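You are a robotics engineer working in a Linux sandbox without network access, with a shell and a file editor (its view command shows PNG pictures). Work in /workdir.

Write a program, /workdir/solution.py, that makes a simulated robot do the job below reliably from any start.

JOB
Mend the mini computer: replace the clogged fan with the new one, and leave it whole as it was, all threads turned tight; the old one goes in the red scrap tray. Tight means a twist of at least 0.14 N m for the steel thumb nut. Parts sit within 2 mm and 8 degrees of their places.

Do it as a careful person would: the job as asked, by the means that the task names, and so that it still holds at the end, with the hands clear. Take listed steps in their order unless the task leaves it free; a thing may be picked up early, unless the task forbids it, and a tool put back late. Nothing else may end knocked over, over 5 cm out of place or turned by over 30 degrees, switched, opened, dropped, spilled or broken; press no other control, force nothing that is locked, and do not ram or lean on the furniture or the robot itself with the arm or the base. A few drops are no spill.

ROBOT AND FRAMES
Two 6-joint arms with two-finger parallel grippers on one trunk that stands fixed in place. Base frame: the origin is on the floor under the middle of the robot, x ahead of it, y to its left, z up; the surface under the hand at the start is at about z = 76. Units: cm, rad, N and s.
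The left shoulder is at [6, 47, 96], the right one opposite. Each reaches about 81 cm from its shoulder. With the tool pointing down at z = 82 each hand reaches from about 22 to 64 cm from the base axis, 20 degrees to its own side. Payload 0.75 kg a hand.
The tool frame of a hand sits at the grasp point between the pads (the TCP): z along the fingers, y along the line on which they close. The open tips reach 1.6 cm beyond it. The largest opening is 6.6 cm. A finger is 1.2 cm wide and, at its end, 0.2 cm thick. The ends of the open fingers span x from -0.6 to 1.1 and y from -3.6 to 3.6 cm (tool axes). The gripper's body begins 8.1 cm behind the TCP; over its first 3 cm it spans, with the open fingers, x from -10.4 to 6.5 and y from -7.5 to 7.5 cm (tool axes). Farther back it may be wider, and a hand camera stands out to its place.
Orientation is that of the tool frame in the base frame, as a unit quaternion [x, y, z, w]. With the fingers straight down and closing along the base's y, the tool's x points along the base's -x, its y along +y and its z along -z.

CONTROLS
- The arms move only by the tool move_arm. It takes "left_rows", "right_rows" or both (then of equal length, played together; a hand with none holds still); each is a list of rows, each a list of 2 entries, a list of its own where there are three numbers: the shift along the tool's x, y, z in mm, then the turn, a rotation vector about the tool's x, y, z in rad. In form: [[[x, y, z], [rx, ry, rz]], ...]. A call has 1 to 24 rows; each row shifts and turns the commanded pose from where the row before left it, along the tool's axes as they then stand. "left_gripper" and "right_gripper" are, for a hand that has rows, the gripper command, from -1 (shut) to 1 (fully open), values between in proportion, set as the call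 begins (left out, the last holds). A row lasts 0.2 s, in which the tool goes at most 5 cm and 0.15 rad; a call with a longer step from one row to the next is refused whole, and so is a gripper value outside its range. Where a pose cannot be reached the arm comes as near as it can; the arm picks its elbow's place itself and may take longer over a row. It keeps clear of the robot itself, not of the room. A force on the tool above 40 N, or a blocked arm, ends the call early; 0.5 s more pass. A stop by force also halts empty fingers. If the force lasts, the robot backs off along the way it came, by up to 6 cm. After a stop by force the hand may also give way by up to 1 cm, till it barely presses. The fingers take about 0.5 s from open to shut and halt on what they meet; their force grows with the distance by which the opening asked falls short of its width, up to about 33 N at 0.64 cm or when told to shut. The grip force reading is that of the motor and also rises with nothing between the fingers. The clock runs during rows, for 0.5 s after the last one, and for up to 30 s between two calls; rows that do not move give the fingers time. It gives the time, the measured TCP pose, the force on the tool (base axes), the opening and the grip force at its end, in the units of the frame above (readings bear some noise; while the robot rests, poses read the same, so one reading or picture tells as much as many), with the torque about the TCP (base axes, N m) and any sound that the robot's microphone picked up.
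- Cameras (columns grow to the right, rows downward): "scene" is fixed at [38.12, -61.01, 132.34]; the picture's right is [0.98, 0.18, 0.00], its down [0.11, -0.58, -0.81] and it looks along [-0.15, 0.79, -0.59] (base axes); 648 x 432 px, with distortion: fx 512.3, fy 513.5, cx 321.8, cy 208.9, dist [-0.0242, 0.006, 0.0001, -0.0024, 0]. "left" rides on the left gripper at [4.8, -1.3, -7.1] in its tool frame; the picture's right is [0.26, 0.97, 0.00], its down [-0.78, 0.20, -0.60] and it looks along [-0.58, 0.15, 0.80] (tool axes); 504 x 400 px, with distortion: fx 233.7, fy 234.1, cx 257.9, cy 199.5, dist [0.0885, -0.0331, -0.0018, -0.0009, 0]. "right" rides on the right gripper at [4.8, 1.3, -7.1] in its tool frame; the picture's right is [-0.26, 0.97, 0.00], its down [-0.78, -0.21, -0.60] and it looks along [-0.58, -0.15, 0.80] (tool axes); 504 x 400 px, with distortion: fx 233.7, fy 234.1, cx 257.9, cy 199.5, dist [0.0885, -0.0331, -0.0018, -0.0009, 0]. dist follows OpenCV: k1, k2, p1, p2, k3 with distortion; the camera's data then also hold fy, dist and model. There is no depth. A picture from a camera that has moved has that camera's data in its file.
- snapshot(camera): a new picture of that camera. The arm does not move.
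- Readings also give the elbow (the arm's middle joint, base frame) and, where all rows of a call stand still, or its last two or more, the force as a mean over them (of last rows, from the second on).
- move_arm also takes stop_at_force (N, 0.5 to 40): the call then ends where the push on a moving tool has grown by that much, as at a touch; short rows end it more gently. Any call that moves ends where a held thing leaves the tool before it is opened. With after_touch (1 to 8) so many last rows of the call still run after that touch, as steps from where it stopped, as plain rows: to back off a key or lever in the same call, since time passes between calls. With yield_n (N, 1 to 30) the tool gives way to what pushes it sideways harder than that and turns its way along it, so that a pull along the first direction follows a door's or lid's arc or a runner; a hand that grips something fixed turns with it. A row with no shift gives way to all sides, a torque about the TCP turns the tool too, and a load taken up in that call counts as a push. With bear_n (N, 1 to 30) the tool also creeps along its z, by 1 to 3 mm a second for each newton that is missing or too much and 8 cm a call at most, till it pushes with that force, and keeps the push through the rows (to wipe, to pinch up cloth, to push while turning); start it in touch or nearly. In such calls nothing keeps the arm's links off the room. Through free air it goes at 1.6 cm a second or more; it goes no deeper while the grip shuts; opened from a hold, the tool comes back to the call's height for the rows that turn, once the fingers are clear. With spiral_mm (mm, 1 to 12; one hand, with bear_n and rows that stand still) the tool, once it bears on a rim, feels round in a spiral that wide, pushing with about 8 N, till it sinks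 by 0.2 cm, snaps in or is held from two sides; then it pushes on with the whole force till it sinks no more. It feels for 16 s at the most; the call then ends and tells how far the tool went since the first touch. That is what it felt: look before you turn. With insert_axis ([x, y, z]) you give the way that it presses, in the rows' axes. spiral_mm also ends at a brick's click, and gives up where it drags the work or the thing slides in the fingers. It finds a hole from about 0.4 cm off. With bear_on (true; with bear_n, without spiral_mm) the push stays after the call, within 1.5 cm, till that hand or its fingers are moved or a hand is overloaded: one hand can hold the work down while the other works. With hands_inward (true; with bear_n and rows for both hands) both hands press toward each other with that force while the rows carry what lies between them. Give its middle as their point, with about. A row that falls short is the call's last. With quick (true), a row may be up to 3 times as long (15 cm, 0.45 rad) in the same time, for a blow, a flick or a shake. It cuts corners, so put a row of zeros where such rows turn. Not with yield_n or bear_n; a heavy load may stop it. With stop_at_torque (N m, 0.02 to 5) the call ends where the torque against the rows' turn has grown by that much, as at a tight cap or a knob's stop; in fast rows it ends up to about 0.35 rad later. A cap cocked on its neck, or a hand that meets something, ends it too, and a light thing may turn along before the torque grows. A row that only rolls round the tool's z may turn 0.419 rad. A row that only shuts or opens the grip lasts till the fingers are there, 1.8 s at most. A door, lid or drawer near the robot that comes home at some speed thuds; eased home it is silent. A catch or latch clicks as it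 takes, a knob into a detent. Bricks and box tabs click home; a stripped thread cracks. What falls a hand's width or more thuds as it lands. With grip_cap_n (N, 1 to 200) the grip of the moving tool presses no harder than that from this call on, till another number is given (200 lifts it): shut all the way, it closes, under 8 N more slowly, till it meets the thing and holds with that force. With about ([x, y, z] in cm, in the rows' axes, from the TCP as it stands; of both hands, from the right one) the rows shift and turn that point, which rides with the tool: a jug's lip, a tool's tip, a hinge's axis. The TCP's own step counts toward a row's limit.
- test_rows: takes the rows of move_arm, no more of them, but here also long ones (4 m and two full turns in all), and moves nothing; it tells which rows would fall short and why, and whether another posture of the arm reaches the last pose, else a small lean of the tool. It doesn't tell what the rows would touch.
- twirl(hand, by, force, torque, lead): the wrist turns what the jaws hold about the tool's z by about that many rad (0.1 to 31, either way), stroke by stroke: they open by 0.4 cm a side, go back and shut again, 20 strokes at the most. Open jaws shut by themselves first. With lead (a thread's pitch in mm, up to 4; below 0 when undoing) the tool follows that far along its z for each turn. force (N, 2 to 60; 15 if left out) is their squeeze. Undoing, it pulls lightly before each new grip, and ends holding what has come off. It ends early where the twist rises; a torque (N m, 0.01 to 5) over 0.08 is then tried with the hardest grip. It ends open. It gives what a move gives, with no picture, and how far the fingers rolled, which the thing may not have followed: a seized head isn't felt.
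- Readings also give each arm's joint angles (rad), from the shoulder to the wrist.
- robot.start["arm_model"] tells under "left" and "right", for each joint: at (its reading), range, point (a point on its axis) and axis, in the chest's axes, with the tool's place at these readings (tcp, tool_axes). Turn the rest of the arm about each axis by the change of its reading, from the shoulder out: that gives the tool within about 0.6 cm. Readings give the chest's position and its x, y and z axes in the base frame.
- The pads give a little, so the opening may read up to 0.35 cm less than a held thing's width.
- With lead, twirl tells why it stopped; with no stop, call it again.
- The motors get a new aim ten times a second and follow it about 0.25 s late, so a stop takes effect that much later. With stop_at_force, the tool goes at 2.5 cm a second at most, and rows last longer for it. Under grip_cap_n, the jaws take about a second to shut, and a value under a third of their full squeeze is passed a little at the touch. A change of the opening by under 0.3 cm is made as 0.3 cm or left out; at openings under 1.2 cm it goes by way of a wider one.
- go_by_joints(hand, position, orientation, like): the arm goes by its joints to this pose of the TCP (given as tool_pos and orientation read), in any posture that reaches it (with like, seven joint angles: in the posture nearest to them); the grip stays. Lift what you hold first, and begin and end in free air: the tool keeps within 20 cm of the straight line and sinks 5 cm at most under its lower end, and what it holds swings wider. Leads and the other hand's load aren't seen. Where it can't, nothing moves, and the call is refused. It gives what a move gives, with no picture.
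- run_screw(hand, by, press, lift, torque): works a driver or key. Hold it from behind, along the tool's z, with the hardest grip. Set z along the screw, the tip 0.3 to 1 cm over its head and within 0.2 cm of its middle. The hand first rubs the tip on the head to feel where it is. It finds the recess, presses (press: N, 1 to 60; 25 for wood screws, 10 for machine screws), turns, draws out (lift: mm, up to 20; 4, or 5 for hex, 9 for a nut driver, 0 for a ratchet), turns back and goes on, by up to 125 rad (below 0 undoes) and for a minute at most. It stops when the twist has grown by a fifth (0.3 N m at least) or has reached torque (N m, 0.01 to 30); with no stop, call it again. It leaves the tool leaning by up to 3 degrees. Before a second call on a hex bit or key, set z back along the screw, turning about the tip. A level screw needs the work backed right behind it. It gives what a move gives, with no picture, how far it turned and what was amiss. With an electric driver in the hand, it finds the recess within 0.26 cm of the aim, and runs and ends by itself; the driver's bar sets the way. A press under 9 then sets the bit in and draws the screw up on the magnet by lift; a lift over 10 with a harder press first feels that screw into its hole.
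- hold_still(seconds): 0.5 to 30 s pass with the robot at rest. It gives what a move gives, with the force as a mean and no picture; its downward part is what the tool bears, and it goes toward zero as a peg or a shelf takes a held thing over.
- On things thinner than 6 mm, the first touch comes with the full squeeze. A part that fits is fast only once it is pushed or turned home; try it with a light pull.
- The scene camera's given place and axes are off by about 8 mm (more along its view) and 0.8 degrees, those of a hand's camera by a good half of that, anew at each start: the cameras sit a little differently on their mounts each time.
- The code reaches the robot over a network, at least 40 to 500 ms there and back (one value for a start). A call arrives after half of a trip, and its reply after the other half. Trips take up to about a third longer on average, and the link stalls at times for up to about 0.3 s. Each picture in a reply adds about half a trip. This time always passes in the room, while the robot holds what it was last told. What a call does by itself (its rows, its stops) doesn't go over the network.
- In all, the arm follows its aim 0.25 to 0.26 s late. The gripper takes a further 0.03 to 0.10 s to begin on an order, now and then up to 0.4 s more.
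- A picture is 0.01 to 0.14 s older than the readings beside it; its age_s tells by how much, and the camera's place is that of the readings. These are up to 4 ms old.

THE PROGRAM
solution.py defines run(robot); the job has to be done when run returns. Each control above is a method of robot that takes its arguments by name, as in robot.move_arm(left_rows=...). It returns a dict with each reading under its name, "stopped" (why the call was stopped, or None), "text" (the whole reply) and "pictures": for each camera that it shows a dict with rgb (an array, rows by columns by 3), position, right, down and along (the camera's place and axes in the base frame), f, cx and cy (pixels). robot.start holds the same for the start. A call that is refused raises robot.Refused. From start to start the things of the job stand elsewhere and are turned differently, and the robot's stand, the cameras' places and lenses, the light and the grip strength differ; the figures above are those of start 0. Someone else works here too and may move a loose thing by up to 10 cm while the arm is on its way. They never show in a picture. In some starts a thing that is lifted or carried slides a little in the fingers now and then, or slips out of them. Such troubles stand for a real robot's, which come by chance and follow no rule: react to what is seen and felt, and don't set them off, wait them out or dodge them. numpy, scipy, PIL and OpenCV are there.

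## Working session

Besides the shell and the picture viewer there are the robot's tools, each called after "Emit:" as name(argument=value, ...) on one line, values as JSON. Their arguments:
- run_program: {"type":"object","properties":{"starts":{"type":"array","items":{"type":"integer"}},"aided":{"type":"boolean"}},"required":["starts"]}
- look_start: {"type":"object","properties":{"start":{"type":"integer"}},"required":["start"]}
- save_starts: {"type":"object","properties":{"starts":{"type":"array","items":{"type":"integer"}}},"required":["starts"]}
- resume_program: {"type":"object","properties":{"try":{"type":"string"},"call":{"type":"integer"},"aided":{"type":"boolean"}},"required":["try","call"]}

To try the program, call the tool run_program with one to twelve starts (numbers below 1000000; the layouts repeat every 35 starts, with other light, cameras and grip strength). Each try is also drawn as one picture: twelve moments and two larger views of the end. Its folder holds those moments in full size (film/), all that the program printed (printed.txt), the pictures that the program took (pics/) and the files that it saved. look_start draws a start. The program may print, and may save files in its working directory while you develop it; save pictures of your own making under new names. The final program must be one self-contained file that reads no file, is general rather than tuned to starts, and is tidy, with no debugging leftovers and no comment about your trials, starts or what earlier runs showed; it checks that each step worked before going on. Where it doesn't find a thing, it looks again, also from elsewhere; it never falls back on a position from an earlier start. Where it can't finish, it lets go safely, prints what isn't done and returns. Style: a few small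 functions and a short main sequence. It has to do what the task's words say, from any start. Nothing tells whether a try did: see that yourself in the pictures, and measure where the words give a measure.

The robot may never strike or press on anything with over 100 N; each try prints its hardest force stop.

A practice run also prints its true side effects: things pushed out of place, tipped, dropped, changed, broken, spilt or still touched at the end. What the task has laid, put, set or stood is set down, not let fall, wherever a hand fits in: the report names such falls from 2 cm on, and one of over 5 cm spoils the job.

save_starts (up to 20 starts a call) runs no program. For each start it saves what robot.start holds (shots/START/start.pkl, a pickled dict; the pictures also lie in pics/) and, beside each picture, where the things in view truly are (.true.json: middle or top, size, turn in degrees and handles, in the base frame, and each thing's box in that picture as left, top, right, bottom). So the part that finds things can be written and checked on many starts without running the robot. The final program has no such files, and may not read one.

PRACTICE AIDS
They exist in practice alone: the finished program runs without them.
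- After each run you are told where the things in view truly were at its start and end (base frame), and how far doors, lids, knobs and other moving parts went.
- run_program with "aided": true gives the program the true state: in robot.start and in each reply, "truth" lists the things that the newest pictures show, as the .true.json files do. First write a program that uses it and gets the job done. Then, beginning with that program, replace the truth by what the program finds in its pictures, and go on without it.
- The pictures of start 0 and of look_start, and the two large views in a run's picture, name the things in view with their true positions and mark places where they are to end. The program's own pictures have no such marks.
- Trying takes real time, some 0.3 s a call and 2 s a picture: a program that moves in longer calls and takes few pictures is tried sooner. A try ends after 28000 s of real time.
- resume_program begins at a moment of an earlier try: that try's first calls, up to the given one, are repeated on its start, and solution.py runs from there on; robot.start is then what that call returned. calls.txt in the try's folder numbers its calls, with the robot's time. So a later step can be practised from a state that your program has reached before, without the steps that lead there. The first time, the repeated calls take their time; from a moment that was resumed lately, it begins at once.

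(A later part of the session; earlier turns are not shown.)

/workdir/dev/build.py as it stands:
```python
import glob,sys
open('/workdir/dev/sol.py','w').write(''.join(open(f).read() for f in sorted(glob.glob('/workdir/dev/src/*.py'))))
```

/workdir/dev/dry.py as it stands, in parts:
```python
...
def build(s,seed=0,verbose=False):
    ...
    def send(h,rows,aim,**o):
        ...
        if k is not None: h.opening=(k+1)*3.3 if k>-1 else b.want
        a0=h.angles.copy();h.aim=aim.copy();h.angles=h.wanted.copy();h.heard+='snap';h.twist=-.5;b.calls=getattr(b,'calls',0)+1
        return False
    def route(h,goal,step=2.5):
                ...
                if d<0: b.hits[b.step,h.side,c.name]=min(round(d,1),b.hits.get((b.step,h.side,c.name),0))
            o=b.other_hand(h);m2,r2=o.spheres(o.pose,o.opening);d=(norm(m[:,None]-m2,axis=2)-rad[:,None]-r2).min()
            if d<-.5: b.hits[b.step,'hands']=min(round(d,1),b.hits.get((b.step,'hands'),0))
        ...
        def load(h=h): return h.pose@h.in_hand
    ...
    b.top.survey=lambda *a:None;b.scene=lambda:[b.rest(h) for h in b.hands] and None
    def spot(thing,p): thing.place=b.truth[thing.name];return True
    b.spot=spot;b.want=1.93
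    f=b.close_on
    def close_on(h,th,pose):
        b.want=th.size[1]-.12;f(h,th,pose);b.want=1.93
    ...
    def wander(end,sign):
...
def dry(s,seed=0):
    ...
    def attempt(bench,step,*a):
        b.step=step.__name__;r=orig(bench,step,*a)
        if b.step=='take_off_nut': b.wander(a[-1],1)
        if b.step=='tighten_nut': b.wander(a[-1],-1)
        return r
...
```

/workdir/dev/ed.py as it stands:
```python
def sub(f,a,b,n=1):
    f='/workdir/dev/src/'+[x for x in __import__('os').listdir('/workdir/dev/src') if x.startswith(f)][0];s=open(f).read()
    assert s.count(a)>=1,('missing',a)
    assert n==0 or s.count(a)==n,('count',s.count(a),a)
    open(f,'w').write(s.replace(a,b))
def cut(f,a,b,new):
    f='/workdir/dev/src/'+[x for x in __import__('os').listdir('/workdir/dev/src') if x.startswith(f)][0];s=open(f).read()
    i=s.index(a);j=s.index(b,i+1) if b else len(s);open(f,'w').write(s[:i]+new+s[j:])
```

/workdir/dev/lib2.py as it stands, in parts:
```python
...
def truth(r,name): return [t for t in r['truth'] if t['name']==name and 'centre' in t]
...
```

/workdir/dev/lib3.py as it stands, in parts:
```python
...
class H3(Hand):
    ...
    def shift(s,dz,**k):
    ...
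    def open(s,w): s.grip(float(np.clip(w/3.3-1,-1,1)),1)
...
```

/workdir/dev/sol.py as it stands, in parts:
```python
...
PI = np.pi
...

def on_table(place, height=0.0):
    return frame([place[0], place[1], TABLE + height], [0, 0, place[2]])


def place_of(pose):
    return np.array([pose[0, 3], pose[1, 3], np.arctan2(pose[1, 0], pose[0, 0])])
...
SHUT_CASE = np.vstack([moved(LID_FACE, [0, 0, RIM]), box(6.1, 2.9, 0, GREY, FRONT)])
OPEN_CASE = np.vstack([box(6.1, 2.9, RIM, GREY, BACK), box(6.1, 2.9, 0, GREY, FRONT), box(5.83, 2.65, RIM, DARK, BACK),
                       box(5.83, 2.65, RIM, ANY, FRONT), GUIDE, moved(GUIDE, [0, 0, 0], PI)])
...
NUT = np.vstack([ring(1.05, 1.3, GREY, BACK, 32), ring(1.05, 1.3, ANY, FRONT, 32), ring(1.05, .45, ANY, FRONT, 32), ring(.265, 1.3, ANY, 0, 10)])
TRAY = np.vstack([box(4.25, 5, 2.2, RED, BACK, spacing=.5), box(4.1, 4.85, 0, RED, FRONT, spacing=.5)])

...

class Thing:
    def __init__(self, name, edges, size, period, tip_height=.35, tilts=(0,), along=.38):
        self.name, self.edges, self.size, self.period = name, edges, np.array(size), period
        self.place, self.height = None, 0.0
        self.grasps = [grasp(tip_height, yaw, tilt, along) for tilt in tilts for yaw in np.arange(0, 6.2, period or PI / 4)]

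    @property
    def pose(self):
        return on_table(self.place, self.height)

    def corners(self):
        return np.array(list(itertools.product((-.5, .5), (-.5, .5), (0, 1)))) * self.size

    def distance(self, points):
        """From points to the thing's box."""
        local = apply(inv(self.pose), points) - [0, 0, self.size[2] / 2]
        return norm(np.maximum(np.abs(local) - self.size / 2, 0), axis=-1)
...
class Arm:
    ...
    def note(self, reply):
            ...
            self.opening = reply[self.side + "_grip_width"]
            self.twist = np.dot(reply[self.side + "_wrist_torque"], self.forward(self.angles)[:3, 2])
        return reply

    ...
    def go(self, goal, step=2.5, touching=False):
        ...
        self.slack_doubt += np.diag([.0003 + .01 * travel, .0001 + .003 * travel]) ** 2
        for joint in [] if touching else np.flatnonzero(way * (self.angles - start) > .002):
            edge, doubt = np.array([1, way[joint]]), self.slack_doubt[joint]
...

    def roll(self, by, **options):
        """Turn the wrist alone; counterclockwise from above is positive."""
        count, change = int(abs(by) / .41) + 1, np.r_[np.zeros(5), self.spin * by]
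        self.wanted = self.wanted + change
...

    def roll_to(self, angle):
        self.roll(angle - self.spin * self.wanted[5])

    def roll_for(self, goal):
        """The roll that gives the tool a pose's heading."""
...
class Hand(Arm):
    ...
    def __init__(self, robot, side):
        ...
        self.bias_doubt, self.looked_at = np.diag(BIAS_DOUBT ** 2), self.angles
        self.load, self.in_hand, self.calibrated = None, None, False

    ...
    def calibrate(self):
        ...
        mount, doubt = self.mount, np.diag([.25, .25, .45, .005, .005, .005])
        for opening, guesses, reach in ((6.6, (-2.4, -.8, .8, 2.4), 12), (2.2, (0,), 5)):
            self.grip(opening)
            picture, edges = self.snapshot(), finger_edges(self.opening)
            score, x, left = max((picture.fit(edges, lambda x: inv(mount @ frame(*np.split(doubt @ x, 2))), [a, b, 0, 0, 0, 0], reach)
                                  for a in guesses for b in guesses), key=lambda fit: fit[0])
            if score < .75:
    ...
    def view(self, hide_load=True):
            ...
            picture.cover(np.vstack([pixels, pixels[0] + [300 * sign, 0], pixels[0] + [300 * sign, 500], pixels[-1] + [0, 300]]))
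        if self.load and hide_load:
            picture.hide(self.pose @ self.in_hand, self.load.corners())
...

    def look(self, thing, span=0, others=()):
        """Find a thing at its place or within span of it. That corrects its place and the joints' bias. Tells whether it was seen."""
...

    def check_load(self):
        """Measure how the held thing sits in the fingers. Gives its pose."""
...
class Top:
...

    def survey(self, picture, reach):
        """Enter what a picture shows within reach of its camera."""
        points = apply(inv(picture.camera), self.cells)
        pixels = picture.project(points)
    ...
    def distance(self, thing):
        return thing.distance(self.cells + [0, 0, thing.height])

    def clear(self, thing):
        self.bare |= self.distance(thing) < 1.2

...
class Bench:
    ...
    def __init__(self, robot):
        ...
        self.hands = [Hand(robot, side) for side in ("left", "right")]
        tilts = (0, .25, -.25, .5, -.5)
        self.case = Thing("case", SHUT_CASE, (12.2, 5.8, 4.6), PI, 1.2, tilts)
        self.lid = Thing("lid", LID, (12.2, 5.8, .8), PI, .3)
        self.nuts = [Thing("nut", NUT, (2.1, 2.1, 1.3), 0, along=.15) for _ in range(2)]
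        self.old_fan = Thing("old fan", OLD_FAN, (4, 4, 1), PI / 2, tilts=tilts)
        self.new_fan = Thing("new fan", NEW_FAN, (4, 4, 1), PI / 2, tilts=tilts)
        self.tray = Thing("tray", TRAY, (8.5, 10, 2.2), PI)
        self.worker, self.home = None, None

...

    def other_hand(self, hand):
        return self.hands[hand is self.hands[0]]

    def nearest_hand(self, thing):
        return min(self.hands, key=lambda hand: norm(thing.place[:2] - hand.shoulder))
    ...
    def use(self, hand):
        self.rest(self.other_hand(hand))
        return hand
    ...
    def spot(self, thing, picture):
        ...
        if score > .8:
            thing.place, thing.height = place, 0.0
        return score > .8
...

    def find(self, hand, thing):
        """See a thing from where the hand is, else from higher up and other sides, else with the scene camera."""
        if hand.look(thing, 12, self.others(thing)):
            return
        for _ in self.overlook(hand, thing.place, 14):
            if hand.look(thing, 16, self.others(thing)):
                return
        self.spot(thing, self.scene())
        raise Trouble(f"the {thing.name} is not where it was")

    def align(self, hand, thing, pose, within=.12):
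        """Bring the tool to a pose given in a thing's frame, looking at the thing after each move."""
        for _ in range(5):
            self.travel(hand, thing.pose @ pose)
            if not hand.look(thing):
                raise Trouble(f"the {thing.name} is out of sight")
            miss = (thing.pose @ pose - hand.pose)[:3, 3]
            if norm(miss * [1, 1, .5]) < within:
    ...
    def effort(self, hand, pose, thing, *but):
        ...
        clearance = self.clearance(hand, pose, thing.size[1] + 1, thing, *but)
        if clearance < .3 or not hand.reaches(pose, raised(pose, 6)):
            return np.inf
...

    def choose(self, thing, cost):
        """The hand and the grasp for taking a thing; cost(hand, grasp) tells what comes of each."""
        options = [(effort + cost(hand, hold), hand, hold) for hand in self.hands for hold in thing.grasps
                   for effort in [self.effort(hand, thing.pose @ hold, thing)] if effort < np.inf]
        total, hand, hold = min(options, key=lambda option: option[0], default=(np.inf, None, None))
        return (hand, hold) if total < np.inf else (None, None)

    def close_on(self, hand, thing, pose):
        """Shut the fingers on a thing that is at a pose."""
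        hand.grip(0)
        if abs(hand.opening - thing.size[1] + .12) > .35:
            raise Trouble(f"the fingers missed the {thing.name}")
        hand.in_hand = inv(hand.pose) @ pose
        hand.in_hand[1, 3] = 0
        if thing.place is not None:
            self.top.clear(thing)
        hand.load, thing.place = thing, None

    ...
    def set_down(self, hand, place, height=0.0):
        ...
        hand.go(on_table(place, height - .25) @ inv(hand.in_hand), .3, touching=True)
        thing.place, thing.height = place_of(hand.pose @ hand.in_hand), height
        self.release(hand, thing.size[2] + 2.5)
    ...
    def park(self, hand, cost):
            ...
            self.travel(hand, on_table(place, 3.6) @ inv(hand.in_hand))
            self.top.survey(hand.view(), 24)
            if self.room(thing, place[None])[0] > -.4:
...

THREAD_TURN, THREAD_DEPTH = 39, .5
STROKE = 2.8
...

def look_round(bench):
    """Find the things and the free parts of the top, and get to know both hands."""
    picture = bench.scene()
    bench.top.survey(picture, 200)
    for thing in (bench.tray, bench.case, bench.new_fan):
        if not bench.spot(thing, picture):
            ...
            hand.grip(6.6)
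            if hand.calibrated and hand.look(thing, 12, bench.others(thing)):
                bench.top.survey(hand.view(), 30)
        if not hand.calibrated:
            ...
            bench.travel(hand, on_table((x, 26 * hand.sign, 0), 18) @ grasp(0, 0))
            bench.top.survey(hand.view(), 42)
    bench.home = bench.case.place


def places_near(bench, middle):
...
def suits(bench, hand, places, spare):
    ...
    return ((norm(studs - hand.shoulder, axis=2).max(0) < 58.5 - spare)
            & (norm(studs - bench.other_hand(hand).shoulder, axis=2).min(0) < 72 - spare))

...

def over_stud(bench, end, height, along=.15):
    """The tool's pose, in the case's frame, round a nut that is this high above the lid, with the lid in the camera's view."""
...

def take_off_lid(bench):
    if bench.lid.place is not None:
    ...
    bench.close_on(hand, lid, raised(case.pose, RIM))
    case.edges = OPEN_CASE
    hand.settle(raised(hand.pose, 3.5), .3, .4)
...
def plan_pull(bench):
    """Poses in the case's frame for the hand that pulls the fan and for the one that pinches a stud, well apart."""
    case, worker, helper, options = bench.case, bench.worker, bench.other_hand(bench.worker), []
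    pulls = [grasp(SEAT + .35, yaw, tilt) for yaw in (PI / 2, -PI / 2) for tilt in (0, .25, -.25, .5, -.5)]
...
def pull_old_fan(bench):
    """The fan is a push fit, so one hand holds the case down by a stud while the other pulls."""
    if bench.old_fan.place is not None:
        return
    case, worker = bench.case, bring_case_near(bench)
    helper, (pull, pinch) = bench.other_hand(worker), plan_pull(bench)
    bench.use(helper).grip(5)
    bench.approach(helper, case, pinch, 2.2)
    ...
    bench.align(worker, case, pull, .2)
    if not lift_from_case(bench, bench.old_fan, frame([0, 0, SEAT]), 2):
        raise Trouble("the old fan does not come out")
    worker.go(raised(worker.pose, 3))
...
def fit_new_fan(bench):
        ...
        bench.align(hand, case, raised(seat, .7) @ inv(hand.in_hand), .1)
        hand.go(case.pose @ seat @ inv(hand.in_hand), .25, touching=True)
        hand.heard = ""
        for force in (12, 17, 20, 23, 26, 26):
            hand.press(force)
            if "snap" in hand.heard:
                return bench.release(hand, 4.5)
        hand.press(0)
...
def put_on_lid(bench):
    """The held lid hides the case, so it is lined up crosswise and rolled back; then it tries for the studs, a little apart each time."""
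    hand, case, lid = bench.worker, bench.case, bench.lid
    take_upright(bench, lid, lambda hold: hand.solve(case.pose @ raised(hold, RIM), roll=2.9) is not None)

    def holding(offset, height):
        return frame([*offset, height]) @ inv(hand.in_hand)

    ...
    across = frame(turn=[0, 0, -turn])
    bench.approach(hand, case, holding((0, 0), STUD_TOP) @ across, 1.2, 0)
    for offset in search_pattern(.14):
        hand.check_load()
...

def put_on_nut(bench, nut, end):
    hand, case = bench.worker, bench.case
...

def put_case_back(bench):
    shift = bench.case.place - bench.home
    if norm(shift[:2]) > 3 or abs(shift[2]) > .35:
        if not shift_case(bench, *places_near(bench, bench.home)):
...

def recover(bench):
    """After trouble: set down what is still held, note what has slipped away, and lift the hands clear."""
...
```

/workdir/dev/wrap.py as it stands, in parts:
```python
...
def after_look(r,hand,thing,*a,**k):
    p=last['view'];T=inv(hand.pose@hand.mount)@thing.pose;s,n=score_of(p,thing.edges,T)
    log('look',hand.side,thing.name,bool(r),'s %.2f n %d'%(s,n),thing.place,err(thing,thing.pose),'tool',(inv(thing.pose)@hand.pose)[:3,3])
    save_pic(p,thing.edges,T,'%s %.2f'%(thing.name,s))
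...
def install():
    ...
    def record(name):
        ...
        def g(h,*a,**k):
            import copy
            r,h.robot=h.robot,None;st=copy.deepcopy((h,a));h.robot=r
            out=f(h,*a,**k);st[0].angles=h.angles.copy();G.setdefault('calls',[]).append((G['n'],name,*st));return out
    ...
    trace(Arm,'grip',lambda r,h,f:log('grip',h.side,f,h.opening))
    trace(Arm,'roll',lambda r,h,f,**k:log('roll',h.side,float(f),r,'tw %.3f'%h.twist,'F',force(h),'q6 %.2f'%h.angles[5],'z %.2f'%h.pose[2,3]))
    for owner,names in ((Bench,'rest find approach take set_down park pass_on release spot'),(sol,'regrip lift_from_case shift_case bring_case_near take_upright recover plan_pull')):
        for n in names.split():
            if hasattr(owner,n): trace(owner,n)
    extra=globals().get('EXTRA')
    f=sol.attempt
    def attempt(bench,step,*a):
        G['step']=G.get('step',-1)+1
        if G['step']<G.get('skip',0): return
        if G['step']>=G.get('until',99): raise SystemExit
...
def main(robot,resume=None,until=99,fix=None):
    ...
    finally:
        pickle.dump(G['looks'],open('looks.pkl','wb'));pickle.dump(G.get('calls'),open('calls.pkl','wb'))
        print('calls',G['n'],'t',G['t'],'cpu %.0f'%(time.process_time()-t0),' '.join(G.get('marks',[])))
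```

View /workdir/dev/o.png

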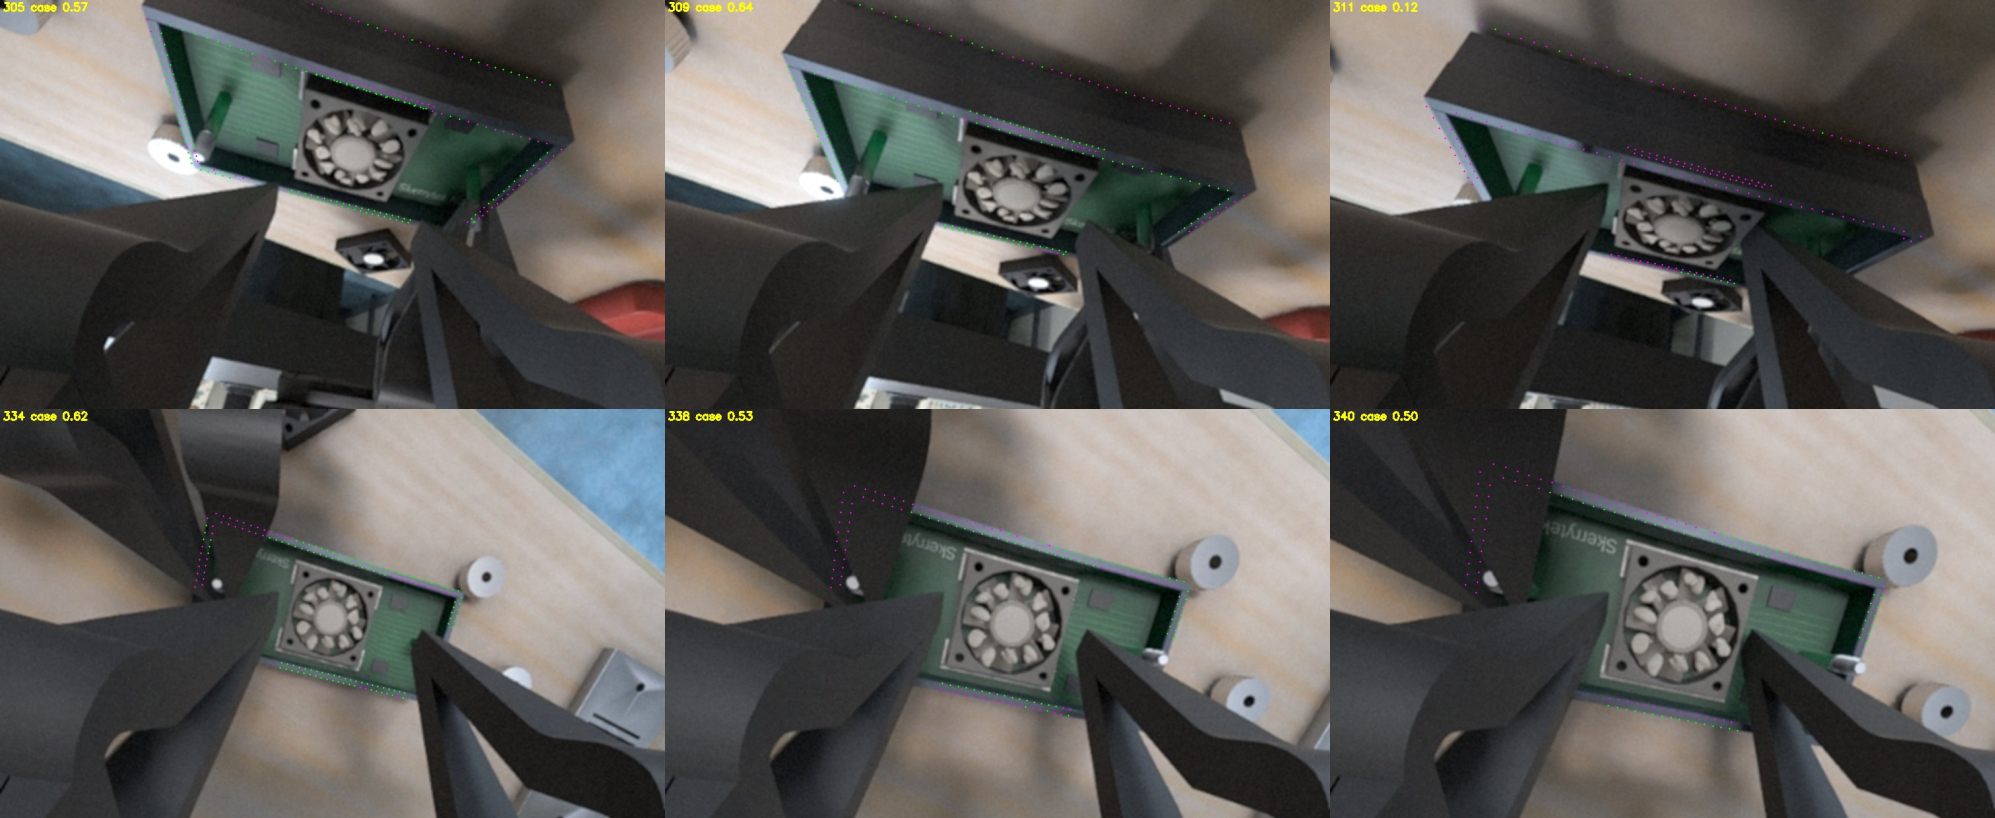

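```bash
cd /workdir/dev; cp -r src src_034; cat > e1.py <<'E'
from ed import *
# ---- models
cut('b','OPEN_CASE = ','NUT = ','''WALLS = np.vstack([box(6.1, 2.9, RIM, GREY, BACK), box(6.1, 2.9, 0, GREY, FRONT), box(5.83, 2.65, RIM, DARK, BACK), box(5.83, 2.65, RIM, ANY, FRONT)])
NEW_FAN = np.vstack([box(2, 2, 1, DARK, BACK), box(2, 2, 0, DARK, FRONT), ring(.66, 1.02, LIGHT)])
OLD_FACE = np.vstack([box(2, 2, 1, ANY, FRONT), ring(1.87, 1, DARK), ring(.81, .96, LIGHT)])
OLD_FAN = np.vstack([OLD_FACE, box(2, 2, 1, GREY, BACK), box(2, 2, 0, GREY, FRONT)])
CLOGGED_CASE = np.vstack([WALLS, moved(np.vstack([OLD_FACE, box(2, 2, 1, ANY, BACK)]), [0, 0, SEAT])])
EMPTY_CASE = np.vstack([WALLS, GUIDE, moved(GUIDE, [0, 0, 0], PI)])
CASE_ENDS = WALLS[np.abs(WALLS[:, 0]) > 3.5]
''')
sub('b','''TRAY = np''','''POSTS = np.array([[end * STUD, 0, z] for end in (1, -1) for z in np.arange(1, STUD_TOP, .3)])
TRAY = np''')
cut('b','class Thing:','    def corners','''class Thing:
    """Its lie is its height above the table and its lean about its x and y. One that has fallen may lie anyhow."""

    def __init__(self, name, edges, size, period, tip_height=.35, tilts=(0,), along=.38, seat=None):
        self.name, self.edges, self.size, self.period, self.seat = name, edges, np.array(size), period, seat
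        self.grasps = [grasp(tip_height, yaw, tilt, along) for tilt in tilts for yaw in np.arange(0, 6.2, period or PI / 4)]
        self.lay(None)

    def lay(self, place, height=0.0, fallen=False):
        self.place, self.lie, self.fallen = place, np.array([height, 0, 0]), fallen

    @property
    def pose(self):
        return on_table(self.place, *self.lie)

''')
cut('a','def on_table','def place_of','''def on_table(place, height=0.0, *lean):
    pose = frame([place[0], place[1], TABLE + height], [0, 0, place[2]])
    return pose @ frame(turn=[*lean, 0]) if lean else pose


''')
# ---- arm
sub('d','''        for joint in [] if touching else np.flatnonzero(way * (self.angles - start) > .002):''',
'''        at_edge = (way * (self.angles - start) > .002) | (way * (self.wanted - self.angles) > .002)
        for joint in [] if touching else np.flatnonzero(at_edge):''')
sub('d','''    def roll(self, by, **options):''','''    def roll(self, by, step=.41, **options):''')
sub('d','int(abs(by) / .41) + 1','int(abs(by) / step) + 1')
cut('d','    def roll_to(','    def roll_for','''    def wind_up(self, by):
        """Roll as little as need be to leave the wrist room for a turn."""
        angle = self.spin * self.wanted[5]
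        change = np.clip(angle, -STROKE / 2 - min(by, 0), STROKE / 2 - max(by, 0)) - angle
        if change:
            self.roll(change)

''')
sub('d','STILL = ','STROKE = 5.6\nSTILL = ')
sub('d','''            self.twist = np.dot(reply[self.side + "_wrist_torque"], self.forward(self.angles)[:3, 2])
''','')
# ---- hand
sub('e','self.load, self.in_hand, self.calibrated = None, None, False','self.load, self.in_hand, self.calibrated, self.partner = None, None, False, None')
sub('e','''((6.6, (-2.4, -.8, .8, 2.4), 12), (2.2, (0,), 5))''','''((6.6, (-3, -1, 1, 3), 12), (2.2, (0,), 5))''')
sub('e','''[a, b, 0, 0, 0, 0], reach)
                                  for a in guesses for b in guesses), key=lambda fit: fit[0])''','''[*guess, 0, 0, 0], reach)
                                  for guess in itertools.product(guesses, repeat=3)), key=lambda fit: fit[0])''')
sub('e','''        if self.load and hide_load:''','''        picture.hide(self.partner.pose, [[x * wide, y * wide, z] for z, wide in ((1.6, .8), (-5, 2.8)) for x in (-1, 1) for y in (-1, 1)])
        if self.load and hide_load:''')
cut('e','    def look(','    def check_load','''    def look(self, thing, zones=(), others=()):
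        """Find a thing at its place or in some zones (middle, height, span). That corrects its place and the joints' bias.
        Tells whether it was seen."""
        picture, known = self.view(), np.r_[thing.place, thing.lie]
        guesses = [known] + [np.r_[place, thing.lie] for place in
                             picture.scan(thing.edges, thing.lie[0], thing.place, (1.3, 1.3, min(.2, thing.period)), 3)]
        for other in others:
            picture.hide(other.pose, other.corners() * [.7, .7, 1])
        for middle, height, span in zones:
            guesses += [np.r_[place, height, 0, 0] for place in
                        picture.scan(thing.edges, height, np.r_[middle[:2], thing.place[2]], (span, span, thing.period / 2))]
        travel = (np.abs(self.angles - self.looked_at) * [1, 1, 1, 1, 1, .05]).max()
        loose = 1e-4 + thing.fallen * (1 if zones else .4)
        doubt = np.diag(np.r_[np.zeros(6), 1, 1, .1 if thing.period else 1e-4, loose * np.array([.5, .15, .15])] ** 2)
        doubt[:6, :6] = self.bias_doubt + np.eye(6) * (.003 + .02 * travel) ** 2
        spread, fits = np.linalg.cholesky(doubt), []
        for guess, reach in itertools.product(guesses, (4, 9)):
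            def state(x, guess=guess):
                return np.split(np.r_[self.bias, guess] + spread @ x, [6, 9])

            def pose_for(x):
                bias, place, lie = state(x)
                return inv(self.forward(self.angles + bias) @ self.mount) @ on_table(place, *lie)

            score, x, left = picture.fit(thing.edges, pose_for, np.zeros(12), reach)
            fits.append((score - .004 * x @ x - .12 * (norm(guess - known) > 3 and not thing.fallen), *state(x), left))
        score, bias, place, lie, left = max(fits, key=lambda fit: fit[0])
        if score > .42:
            self.bias, thing.place, thing.lie, self.looked_at = bias, place, lie, self.angles
            self.bias_doubt = (spread @ left @ spread.T)[:6, :6]
        return score > .42

''')
sub('f','[0, 0, thing.height]','[0, 0, thing.lie[0]]')
sub('f','''    def clear(self, thing):
        self.bare |= self.distance(thing) < 1.2''','''    def clear(self, thing, margin=1.2):
        self.bare |= self.distance(thing) < margin''')
sub('f','''    def survey(self, picture, reach):
        """Enter what a picture shows within reach of its camera."""
''','''    def survey(self, picture, reach, things):
        """Enter what a picture shows within reach of its camera, leaving out what these things hide."""
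        for thing in things:
            picture.hide(thing.pose, thing.corners())
''')
# ---- bench
sub('g','''        tilts = (0, .25''','''        self.hands[0].partner, self.hands[1].partner = self.hands[::-1]
        tilts = (0, .25''')
sub('g','''[Thing("nut", NUT, (2.1, 2.1, 1.3), 0, along=.15) for _ in range(2)]''','''[Thing("nut", NUT, (2.1, 2.1, 1.3), 0, along=.15, seat=[end * STUD, 0, LID_TOP]) for end in (1, -1)]''')
sub('g','''OLD_FAN, (4, 4, 1), PI / 2, tilts=tilts)''','''OLD_FAN, (4, 4, 1), PI / 2, tilts=tilts, seat=[0, 0, SEAT])''')
sub('g','self.worker, self.home = None, None','self.worker, self.home, self.undone = None, None, dict.fromkeys(self.nuts, 0.0)')
cut('g','    def other_hand','    def nearest_hand','')
sub('g','self.other_hand(hand)','hand.partner')
sub('g','thing.place, thing.height = place, 0.0','thing.lay(place)')
cut('g','    def find(','    def align','''    def find(self, hand, thing):
        """See a thing from where the hand is, else from higher up and other sides, else with the scene camera."""
        zones, others = [(thing.place, thing.lie[0], 14)], self.others(thing)
        if thing.fallen:
            zones = [(thing.place, 0, 14)] + [(self.case.place, height, 8) for height in (SEAT, RIM, LID_TOP, STUD_TOP) if thing is not self.case]
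            others = [other for other in others if other not in (self.case, self.tray)]
        if hand.look(thing, zones, others):
            return
        if hand.load is None:
            for _ in self.overlook(hand, thing.place, 14):
                if hand.look(thing, zones, others):
                    return
            self.spot(thing, self.scene())
        raise Trouble(f"the {thing.name} is not where it was")

''')
sub('g','''        if clearance < .3 or not''','''        if clearance < .3 - thing.fallen or not''')
cut('g','    def choose(','    def close_on','''    def choose(self, thing, cost):
        """The hand and the grasp for taking a thing; cost(hand, grasp) tells what comes of each."""
        under = [other for other in self.others(thing) if other.distance(thing.pose[:3, 3]) < .1]
        in_way = np.vstack([apply(self.case.pose, POSTS)] + [apply(other.pose, other.edges[:, :3]) for other in under])
        options = [(np.inf, None, None)]
        for hand, hold in itertools.product(self.hands, thing.grasps):
            effort = self.effort(hand, thing.pose @ hold, thing, *under)
            if effort < np.inf:
                fingers = [[.4, side * (thing.size[1] / 2 + .8 + .4 * up), 1.2 - up] for side in (-1, 1) for up in (0, 1, 2)]
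                cramped = max(0, 1.5 - norm(apply(thing.pose @ hold, fingers)[:, None] - in_way, axis=2).min()) if under else 0
                options.append((effort + 10 * cramped + cost(hand, hold), hand, hold))
        return min(options, key=lambda option: option[0])[1:]

''')
sub('g','''        if thing.place is not None:
            self.top.clear(thing)
        hand.load, thing.place = thing, None''','''        if thing.place is not None and not thing.fallen:
            self.top.clear(thing)
        hand.load = thing
        thing.lay(None)''')
sub('g','thing.place, thing.height = place_of(hand.pose @ hand.in_hand), height','thing.lay(place_of(hand.pose @ hand.in_hand), height)')
sub('g','''        if not hand.look(thing):
            raise Trouble(f"the {thing.name} is not where it was put")''','''        if not hand.look(thing):
            thing.fallen = True
            raise Trouble(f"the {thing.name} is not where it was put")''')
sub('g','self.top.survey(hand.view(), 24)','self.top.survey(hand.view(), 24, self.others())')
# ---- job
cut('h','THREAD_TURN,','def look_round','''THREAD_TURN, THREAD_DEPTH = 38, .5
TIGHT = .14


''')
sub('h','''    bench.top.survey(picture, 200)
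''','''    bench.top.survey(picture, 200, [])
''')
sub('h','''hand.look(thing, 12, bench.others(thing)):
                bench.top.survey(hand.view(), 30)''','''hand.look(thing, [(thing.place, 0, 12)], bench.others(thing)):
                bench.top.survey(hand.view(), 30, bench.others())''')
sub('h','bench.top.survey(hand.view(), 42)','bench.top.survey(hand.view(), 42, bench.others())')
sub('h','''    bench.home = bench.case.place
''','''    bench.home = bench.case.place
    bench.top.clear(bench.case, 2)
''')
sub('h','bench.other_hand(hand).shoulder','hand.partner.shoulder')
sub('h','bench.other_hand(bench.worker)','bench.worker.partner')
cut('h','def over_stud','def take_off_lid','''def over_stud(bench, nut, height=None, along=.15):
    """The tool's pose, in the case's frame, round a nut that is this high above the lid, with the lid in the camera's view."""
    if height is None:
        height = THREAD_DEPTH * np.clip(bench.undone[nut] / THREAD_TURN, 0, 1)
    for turn in (.4, 0, .8, -.4, 1.2):
        pose = raised(frame(nut.seat), height) @ grasp(.35, (nut.seat[0] < 0) * PI + bench.worker.sign * turn, along=along)
        if bench.worker.solve(bench.case.pose @ pose, roll=2.7) is not None:
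            return pose
    raise Trouble("a nut is out of reach")


def come_to_nut(bench, nut):
    hand = bench.use(bring_case_near(bench))
    hand.grip(3.6)
    bench.approach(hand, bench.case, over_stud(bench, nut), 1.7)
    bench.align(hand, bench.case, over_stud(bench, nut), .17)


def regrip(bench, nut, turn):
    """Let go of the nut, centre the hand on it anew and take it again, ready for a turn."""
    hand, pose = bench.worker, over_stud(bench, nut)
    hand.press(0)
    hand.grip(3.3)
    hand.roll(hand.roll_for(bench.case.pose @ pose))
    bench.align(hand, bench.case, pose, .17)
    hand.wind_up(turn)
    hand.grip(0)
    if not 1.7 < hand.opening < 2.3:
        nut.lay(place_of(hand.pose), LID_TOP, fallen=True)
        raise Trouble("the fingers missed the nut")


def turn_nut(bench, nut, by, press, twist, step=.41):
    """Turn a nut, bearing on it so that the case stays put. Tells whether that was ended by a twist of so many N m."""
    hand = bench.worker
    regrip(bench, nut, by)
    hand.press(press)
    start = hand.angles[5]
    try:
        return hand.roll(by, step, stop_at_torque=twist)
    finally:
        bench.undone[nut] += hand.spin * (hand.angles[5] - start)


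def take_off_nut(bench, nut):
    if nut.place is not None:
        return
    come_to_nut(bench, nut)
    binds = 0
    for _ in range(14):
        if turn_nut(bench, nut, STROKE, min(7 + binds, 13), min(.05 + .01 * binds, .1)):
            binds += 1
            turn_nut(bench, nut, .4, 15, .4, .1)
        if bench.undone[nut] > THREAD_TURN + 3:
            regrip(bench, nut, 0)
            if lift_from_case(bench, nut, THREAD_DEPTH, 1):
                return bench.put_aside(bench.worker)
    raise Trouble("a nut does not come off")


def lift_from_case(bench, part, height, rise):
    """Grip a part at a height over its seat and lift it; if the case comes along, set it down again."""
    hand, low, seat = bench.worker, bench.worker.pose, raised(frame(part.seat), height)
    bench.close_on(hand, part, bench.case.pose @ seat)
    for more in np.arange(.3, 3, .4):
        hand.go(raised(low, rise + more), .3, touching=True)
        risen = hand.pose[2, 3] - low[2, 3]
        if risen > rise:
            break
    if hand.left_behind(bench.case, seat[:3, 3], risen):
        return True
    hand.go(low, .3, touching=True)
    hand.load = None
    return False


''')
sub('h','case.edges = OPEN_CASE','case.edges = CLOGGED_CASE')
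sub('h','''    if bench.old_fan.place is not None:
        return
    case, worker = bench.case, bring_case_near(bench)
    helper, (pull, pinch) = bench.other_hand(worker), plan_pull(bench)''','''    case, worker = bench.case, bring_case_near(bench)
    helper, (pull, pinch) = worker.partner, plan_pull(bench)
    case.edges = CLOGGED_CASE''')
sub('h','''    if not lift_from_case(bench, bench.old_fan, frame([0, 0, SEAT]), 2):
        raise''','''    case.edges = EMPTY_CASE
    if not lift_from_case(bench, bench.old_fan, 0, 1.7):
        case.edges = CLOGGED_CASE
        raise''')
sub('h','''    for _ in range(5):
        if fan.place is not None and tray''','''    if fan.place is None:
        pull_old_fan(bench)
    for _ in range(5):
        if fan.place is not None and tray''')
sub('h','''        hand.go(case.pose @ seat @ inv(hand.in_hand), .25, touching=True)
        hand.heard = ""
        for force in (12, 17, 20, 23, 26, 26):''','''        hand.heard = ""
        hand.go(case.pose @ seat @ inv(hand.in_hand), .25, touching=True)
        for force in (12, 18, 22, 26, 29, 32):''')
sub('h','''                return bench.release(hand, 4.5)''','''                case.edges = WALLS
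                return bench.release(hand, 4.5)''')
sub('h','''    hand, case, lid = bench.worker, bench.case, bench.lid
    take_upright''','''    hand, case, lid = bench.worker, bench.case, bench.lid
    case.edges = WALLS
    bench.travel(hand, case.pose @ raised(lid.grasps[int(abs(hand.roll_for(case.pose @ lid.grasps[0])) > PI / 2)], 8))
    bench.find(hand, case)
    take_upright''')
sub('h','''    bench.approach(hand, case, holding((0, 0), STUD_TOP) @ across, 1.2, 0)
''','''    case.edges = CASE_ENDS
    bench.align(hand, case, holding((0, 0), STUD_TOP + 1.2) @ across, .3)
''')
cut('h','def put_on_nut','def put_case_back','''def put_on_nut(bench, nut):
    hand, case = bring_case_near(bench), bench.case
    bench.undone[nut] = THREAD_TURN
    take_upright(bench, nut)
    hand.check_load()

    def holding(offset, height):
        pose = frame([*offset, 0]) @ over_stud(bench, nut, height - LID_TOP, 0)
        return pose @ frame([0, 0, 1.95] - hand.in_hand[:3, 3])

    bench.approach(hand, case, holding((0, 0), STUD_TOP), 1.5)
    for offset in search_pattern(.15):
        hand.check_load()
        bench.align(hand, case, holding(offset, STUD_TOP + .35), .08)
        hand.go(case.pose @ holding(offset, STUD_TOP - .55), .25, touching=True)
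        hand.look(case)
        if hand.check_load()[2, 3] < TABLE + STUD_TOP - .3:
            hand.load = None
            return hand.relax()
        hand.relax()
        hand.go(raised(hand.pose, .5), .3)
    raise Trouble("a nut does not go on its stud")


def screw_on_nut(bench, nut):
    """Run the nut down in strokes. Where it binds, turn it slowly under a hard press till the twist is well over tight."""
    hand, binds = bench.worker, 0
    (come_to_nut if nut.place is None else put_on_nut)(bench, nut)
    for _ in range(16):
        press, step = (13, .2) if bench.undone[nut] < 1.3 * STROKE else (8, .41)
        if not turn_nut(bench, nut, -STROKE, press, .05, step):
            continue
        seated = bench.undone[nut] < 3
        if turn_nut(bench, nut, -.5, min(15 + 3 * binds, 24), max(1.45 - .1 * binds, 1.1) * TIGHT, .05):
            if seated:
                hand.grip(3.6)
                return hand.settle(raised(hand.pose, 4), .5, 1)
            turn_nut(bench, nut, 2, 13, .1)
        binds += seated
    raise Trouble("a nut does not get tight")


''')
sub('h','norm(shift[:2]) > 3 or abs(shift[2]) > .35','norm(shift[:2]) > 4 or abs(shift[2]) > .45')
cut('h','def recover(',None,'''def let_go(bench):
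    """After trouble: note what has slipped away, and lift the empty hands clear."""
    for hand in bench.hands:
        if hand.load and abs(hand.opening - hand.load.size[1]) > .6:
            hand.load.lay(place_of(hand.pose @ hand.in_hand), fallen=True)
            hand.load = None
        if hand.load is None and hand.pose[2, 3] < TABLE + 10:
            hand.relax()
            hand.grip(hand.opening + 1)
            hand.go(raised(hand.pose @ frame([0, 0, -3]), 3), 1)


def tidy_up(bench):
    """Put aside what is still held, and what has fallen unless it lies flat on the table or back on its seat."""
    for hand in bench.hands:
        if hand.load:
            bench.put_aside(bench.use(hand))
    for thing in bench.others():
        if thing.fallen:
            hand = bench.use(bench.nearest_hand(thing))
            hand.grip(6.6)
            next(bench.overlook(hand, thing.place, 9))
            bench.find(hand, thing)
            flat = norm(thing.lie[1:]) < .12
            if flat and thing.seat and norm((apply(inv(bench.case.pose), thing.pose[:3, 3]) - thing.seat) * [1, 1, .4]) < .4:
                thing.lay(None)
            elif flat and thing.lie[0] < .8:
                thing.lay(thing.place, .4 * (bench.tray.distance(raised(thing.pose, .5)[:3, 3]) == 0))
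            else:
                hand, hold = bench.choose(thing, lambda hand, hold: 0)
                if hand is None:
                    raise Trouble(f"the {thing.name} lies where no hand gets at it")
                bench.take(hand, thing, hold)
                bench.put_aside(hand)


def attempt(bench, step, *arguments):
    """Do a step, starting it again after trouble. Tells whether it worked."""
    for tries in range(7):
        try:
            if tries:
                let_go(bench)
                tidy_up(bench)
            step(bench, *arguments)
            return True
        except (Trouble, bench.robot.Refused) as trouble:
            print(f"{step.__name__.replace('_', ' ')}: {trouble}")
    return False


def withdraw(bench):
    for hand in bench.hands:
        bench.rest(hand)


def run(robot):
    bench = Bench(robot)
    first, second = bench.nuts
    steps = [(look_round,), (take_off_nut, first), (take_off_nut, second), (take_off_lid,), (scrap_old_fan,),
             (fit_new_fan,), (put_on_lid,), (screw_on_nut, first), (screw_on_nut, second), (put_case_back,)]
    while steps and attempt(bench, *steps[0]):
        del steps[0]
    if steps:
        print("Not done:", ", ".join(step[0].__name__.replace("_", " ") for step in steps))
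        attempt(bench, let_go)
    attempt(bench, withdraw)
''')
E
python e1.py && python build.py && python - <<'E'
import re
s=open('/workdir/dev/wrap.py').read()
s=s.replace("'tw %.3f'%h.twist","'tw %.3f'%G['reply'][h.side+'_wrist_torque'][2]").replace("lambda r,h,f,**k:log('roll'","lambda r,h,f,*a,**k:log('roll'")
s=s.replace("'regrip lift_from_case shift_case bring_case_near take_upright recover plan_pull'","'turn_nut lift_from_case shift_case bring_case_near take_upright let_go tidy_up plan_pull pull_old_fan put_on_nut'")
s=s.replace("if G['step']<G.get('skip',0): return","if G['step']<G.get('skip',0): return True")
s=s.replace("st=copy.deepcopy((h,a));h.robot=r","h.partner.robot=None;st=copy.deepcopy((h,a));h.robot=h.partner.robot=r")
s=s.replace("thing.place,err(thing,thing.pose),'tool'","thing.place,thing.lie if thing.fallen else '',err(thing,thing.pose),'tool'")
s=s.replace("    extra=globals().get('EXTRA')\n","""    go,send=Arm.go,Arm.send
    def go2(h,goal,step=2.5,touching=False):
        rec=dict(side=h.side,n=G['n'],start=h.angles.copy(),was=h.wanted.copy(),aim0=h.aim.copy(),slack=h.slack.copy(),touching=touching,load=h.load and h.load.name,step=step)
        try: go(h,goal,step,touching)
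        finally: rec.update(end=h.angles.copy(),wanted=h.wanted.copy(),aims=last.get('aims'),J=h.chain(h.angles)[1]);G.setdefault('gos',[]).append(rec)
    rows=Arm.rows
    def rows2(h,aims): last['aims']=np.array(aims);return rows(h,aims)
    Arm.go,Arm.rows=go2,rows2
""")
s=s.replace("pickle.dump(G['looks'],open('looks.pkl','wb'));","pickle.dump(G['looks'],open('looks.pkl','wb'));pickle.dump(G.get('gos'),open('gos.pkl','wb'));")
open('/workdir/dev/wrap.py','w').write(s)
s=open('/workdir/dev/dry.py').read()
s=s.replace("h.heard+='snap';h.twist=-.5;b.calls=getattr(b,'calls',0)+1\n        return False","h.heard+='snap';b.calls=getattr(b,'calls',0)+1\n        return bool(o.get('stop_at_torque')) and rows[0][1][2]>0 and b.undone[b.nut]<5")
s=s.replace("b.other_hand(h)","h.partner")
s=s.replace("b.step=step.__name__;r=orig(bench,step,*a)","b.step=step.__name__;b.nut=a and a[0];r=orig(bench,step,*a)")
s=s.replace("b.wander(a[-1],1)","b.wander(np.sign(a[0].seat[0]),1)").replace("if b.step=='tighten_nut': b.wander(a[-1],-1)","if b.step=='screw_on_nut': b.wander(np.sign(a[0].seat[0]),-1)")
s=s.replace("def spot(thing,p): thing.place=b.truth[thing.name];return True","def spot(thing,p): thing.lay(b.truth[thing.name]);return True")
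s=s.replace("b.undone[b.nut]<5","b.undone[b.nut]<5.7")
open('/workdir/dev/dry.py','w').write(s)
E
time python dry.py 0 all
```

```text
0 l l:nut(37,16) l:nut(40,22) l:lid(42,30) pull-0.5/0.6 l:old fan(37,-3) r:old fan(39,-14) 
1 l l:nut(36,21) l:nut(43,21) l:lid(38,29) pull0.5/0.6 l:old fan(34,-1) r:old fan(35,-19) 
2 l l:nut(36,27) l:nut(43,25) l:lid(40,36) pull0.5/0.6 l:old fan(37,-6) r:old fan(41,-17) l:new fan(38,4) 
3 l l:nut(35,16) l:nut(39,21) l:lid(35,28) pull0.5/0.6 l:old fan(33,-6) 
4 l l:nut(32,18) l:nut(35,24) l:lid(37,32) pull0.5/0.6 l:old fan(39,-4) r:old fan(35,-15) 
5 l l:nut(32,11) l:nut(31,17) l:lid(42,17) pull-0.2/0.6 l:old fan(32,-9) r:new fan(30,6) l:new fan(33,25) 
6 l l:case(42,5) l:nut(36,11) l:nut(35,17) l:lid(37,25) pull0.5/0.6 l:old fan(32,-1) r:old fan(36,-20) r:new fan(31,0) l:case(44,4) 
7 l l:case(39,2) l:nut(36,10) l:nut(36,17) l:lid(40,25) pull0.5/0.6 l:old fan(38,-11) r:old fan(52,-3) r:case(37,-5) 
8 l l:nut(41,17) l:nut(47,18) l:lid(45,26) pull0.5/0.6 l:old fan(40,-10) r:old fan(46,-21) l:new fan(57,30) l:case(42,7) 
9 l l:case(42,14) l:nut(38,23) l:nut(32,20) l:lid(35,31) pull0.2/0.6 l:old fan(30,-3) r:old fan(37,-10) l:case(43,16) 
10 l l:nut(36,18) l:nut(41,14) l:lid(40,26) pull0.5/0.6 l:old fan(52,6) r:new fan(36,-2) 
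11 l l:nut(34,14) l:nut(38,19) l:lid(35,27) pull0.5/0.6 l:old fan(32,-2) r:old fan(38,-12) l:case(40,7) 
12 l l:case(48,13) l:nut(42,19) l:nut(38,14) l:lid(40,27) !scrap old fan: the hands cannot both get at the case !scrap old fan: the hands cannot both get at the case !scrap old fan: the hands cannot both get at the case !scrap old fan: the hands cannot both get at the case !scrap old fan: the hands cannot both get at the case !scrap old fan: the hands cannot both get at the case !scrap old fan: the hands cannot both get at the case !Not done: scrap old fan, fit new fan, put on lid, screw on nut, screw  
13 l l:nut(36,21) l:nut(40,26) l:lid(48,27) pull0.2/0.6 l:old fan(37,-7) r:old fan(37,-18) 
14 l l:case(41,3) l:nut(32,8) l:nut(31,16) l:lid(35,24) pull0.5/0.6 l:old fan(31,1) r:old fan(35,-15) l:case(43,-1) 
15 l l:nut(32,13) l:nut(31,19) l:lid(39,22) pull-0.5/0.6 l:old fan(39,-5) r:old fan(36,-14) l:new fan(45,12) 
16 l l:nut(34,17) l:nut(39,21) l:lid(35,28) pull0.5/0.6 l:old fan(40,-5) r:old fan(34,-18) 
17 l l:nut(39,24) l:nut(33,25) l:lid(36,33) pull0.5/-0.8 l:old fan(35,-3) 
18 l l:nut(37,20) l:nut(43,23) l:lid(40,31) pull0.5/0.6 l:old fan(38,-6) 
19 l l:nut(35,18) l:nut(31,13) l:lid(37,26) pull-0.2/0.6 l:old fan(31,1) r:old fan(37,-18) r:new fan(32,0) 
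20 l l:nut(37,16) l:nut(40,22) l:lid(35,29) pull-0.5/0.6 l:old fan(34,-12) 
21 l r:case(32,2) l:nut(31,15) l:nut(37,12) l:lid(35,23) pull0.5/0.6 l:old fan(47,6) r:new fan(37,7) 
22 l l:nut(31,20) l:nut(37,19) l:lid(35,28) pull0.5/0.6 l:old fan(37,-7) {('scrap_old_fan', 'trunk'): 1}
23 l l:case(33,0) l:nut(30,9) l:nut(31,15) l:lid(35,23) pull0.5/0.6 l:old fan(47,0) 
24 l l:nut(31,17) l:nut(37,17) l:lid(35,25) pull0.5/0.6 l:old fan(35,-12) r:new fan(30,-2) 
25 l l:nut(37,19) l:nut(31,17) l:lid(35,27) pull0.5/0.6 l:old fan(30,6) r:new fan(31,-3) l:case(42,11) 
26 l l:nut(32,20) l:nut(31,26) l:lid(39,30) pull0.5/0.6 l:old fan(34,-1) r:old fan(35,-19) r:new fan(34,1) {('scrap_old_fan', 'trunk'): 1}
27 l l:nut(37,17) l:nut(37,11) l:lid(40,25) pull0.5/0.6 l:old fan(36,-2) r:old fan(41,-16) r:new fan(36,2) 
28 r r:case(41,-9) r:nut(41,-21) r:nut(30,-28) !take off lid: there is no room for the lid !take off lid: there is no room for the lid !take off lid: there is no room for the lid !take off lid: there is no room for the lid !take off lid: there is no room for the lid !take off lid: there is no room for the lid !take off lid: there is no room for the lid !Not done: take off lid, scrap old fan, fit new fan, put on lid, screw  
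29 l l:nut(41,20) l:nut(47,19) l:lid(45,28) pull-0.5/0.6 l:old fan(49,-4) r:old fan(43,-12) r:new fan(40,-1) r:new fan(40,-1) r:new fan(40,-1) r:new fan(40,-1) !fit new fan: the new fan does not get within reach r:new fan(40,-1) r:new fan(40,-1) r:new fan(40,-1) r:new fan(40,-1) !fit new fan: the new fan does not get within reach r:new fan(40,-1) r:new fan(40,-1) r:new fan(40,-1) r:new fan(40,-1) !fit new fan: the new fan does not get within reach r:new fan(40,-1) r:new fan(40,-1) r:new fan(40,-1) r:new fan(40,-1) !fit new fan: the new fan does not get within reach r:new fan(40,-1) r:new fan(40,-1) r:new fan(40,-1) r:new fan(40,-1) !fit new fan: the new fan does not get within reach r:new fan(40,-1) r:new fan(40,-1) r:new fan(40,-1) r:new fan(40,-1) !fit new fan: the new fan does not get within reach r:new fan(40,-1) r:new fan(40,-1) r:new fan(40,-1) r:new fan(40,-1) !fit new fan: the new fan does not get within reach !Not done: fit new fan, put on lid, screw on nut, screw on nut, put cas 
30 l l:nut(34,18) l:nut(39,22) l:lid(35,29) pull-0.2/0.6 l:old fan(32,0) r:old fan(31,-18) r:new fan(33,1) 
31 l l:case(42,9) l:nut(36,19) l:nut(35,9) l:lid(46,21) pull0.5/0.6 l:old fan(37,-3) r:old fan(40,-14) r:new fan(36,2) l:case(44,7) 
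32 l l:nut(32,11) l:nut(34,18) l:lid(36,26) pull0.5/0.6 l:old fan(32,1) r:old fan(36,-19) r:new fan(32,0) 
33 l l:nut(35,19) l:nut(40,23) l:lid(35,30) pull0.5/0.6 l:old fan(34,-1) r:old fan(36,-13) 
34 l l:nut(32,14) l:nut(36,19) l:lid(35,27) pull0.5/0.6 l:old fan(36,-5) r:old fan(35,-17) 
real	2m53.785s
user	4m50.424s
sys	0m7.897s
```

```bash
cd /workdir; cat > solution.py <<'E'
import sys
sys.path.insert(0,'/workdir/dev')
import wrap
def run(robot):
    wrap.main(robot)
E
cp solution.py dev/sol_wrap.py
```

```text
(no output)
```

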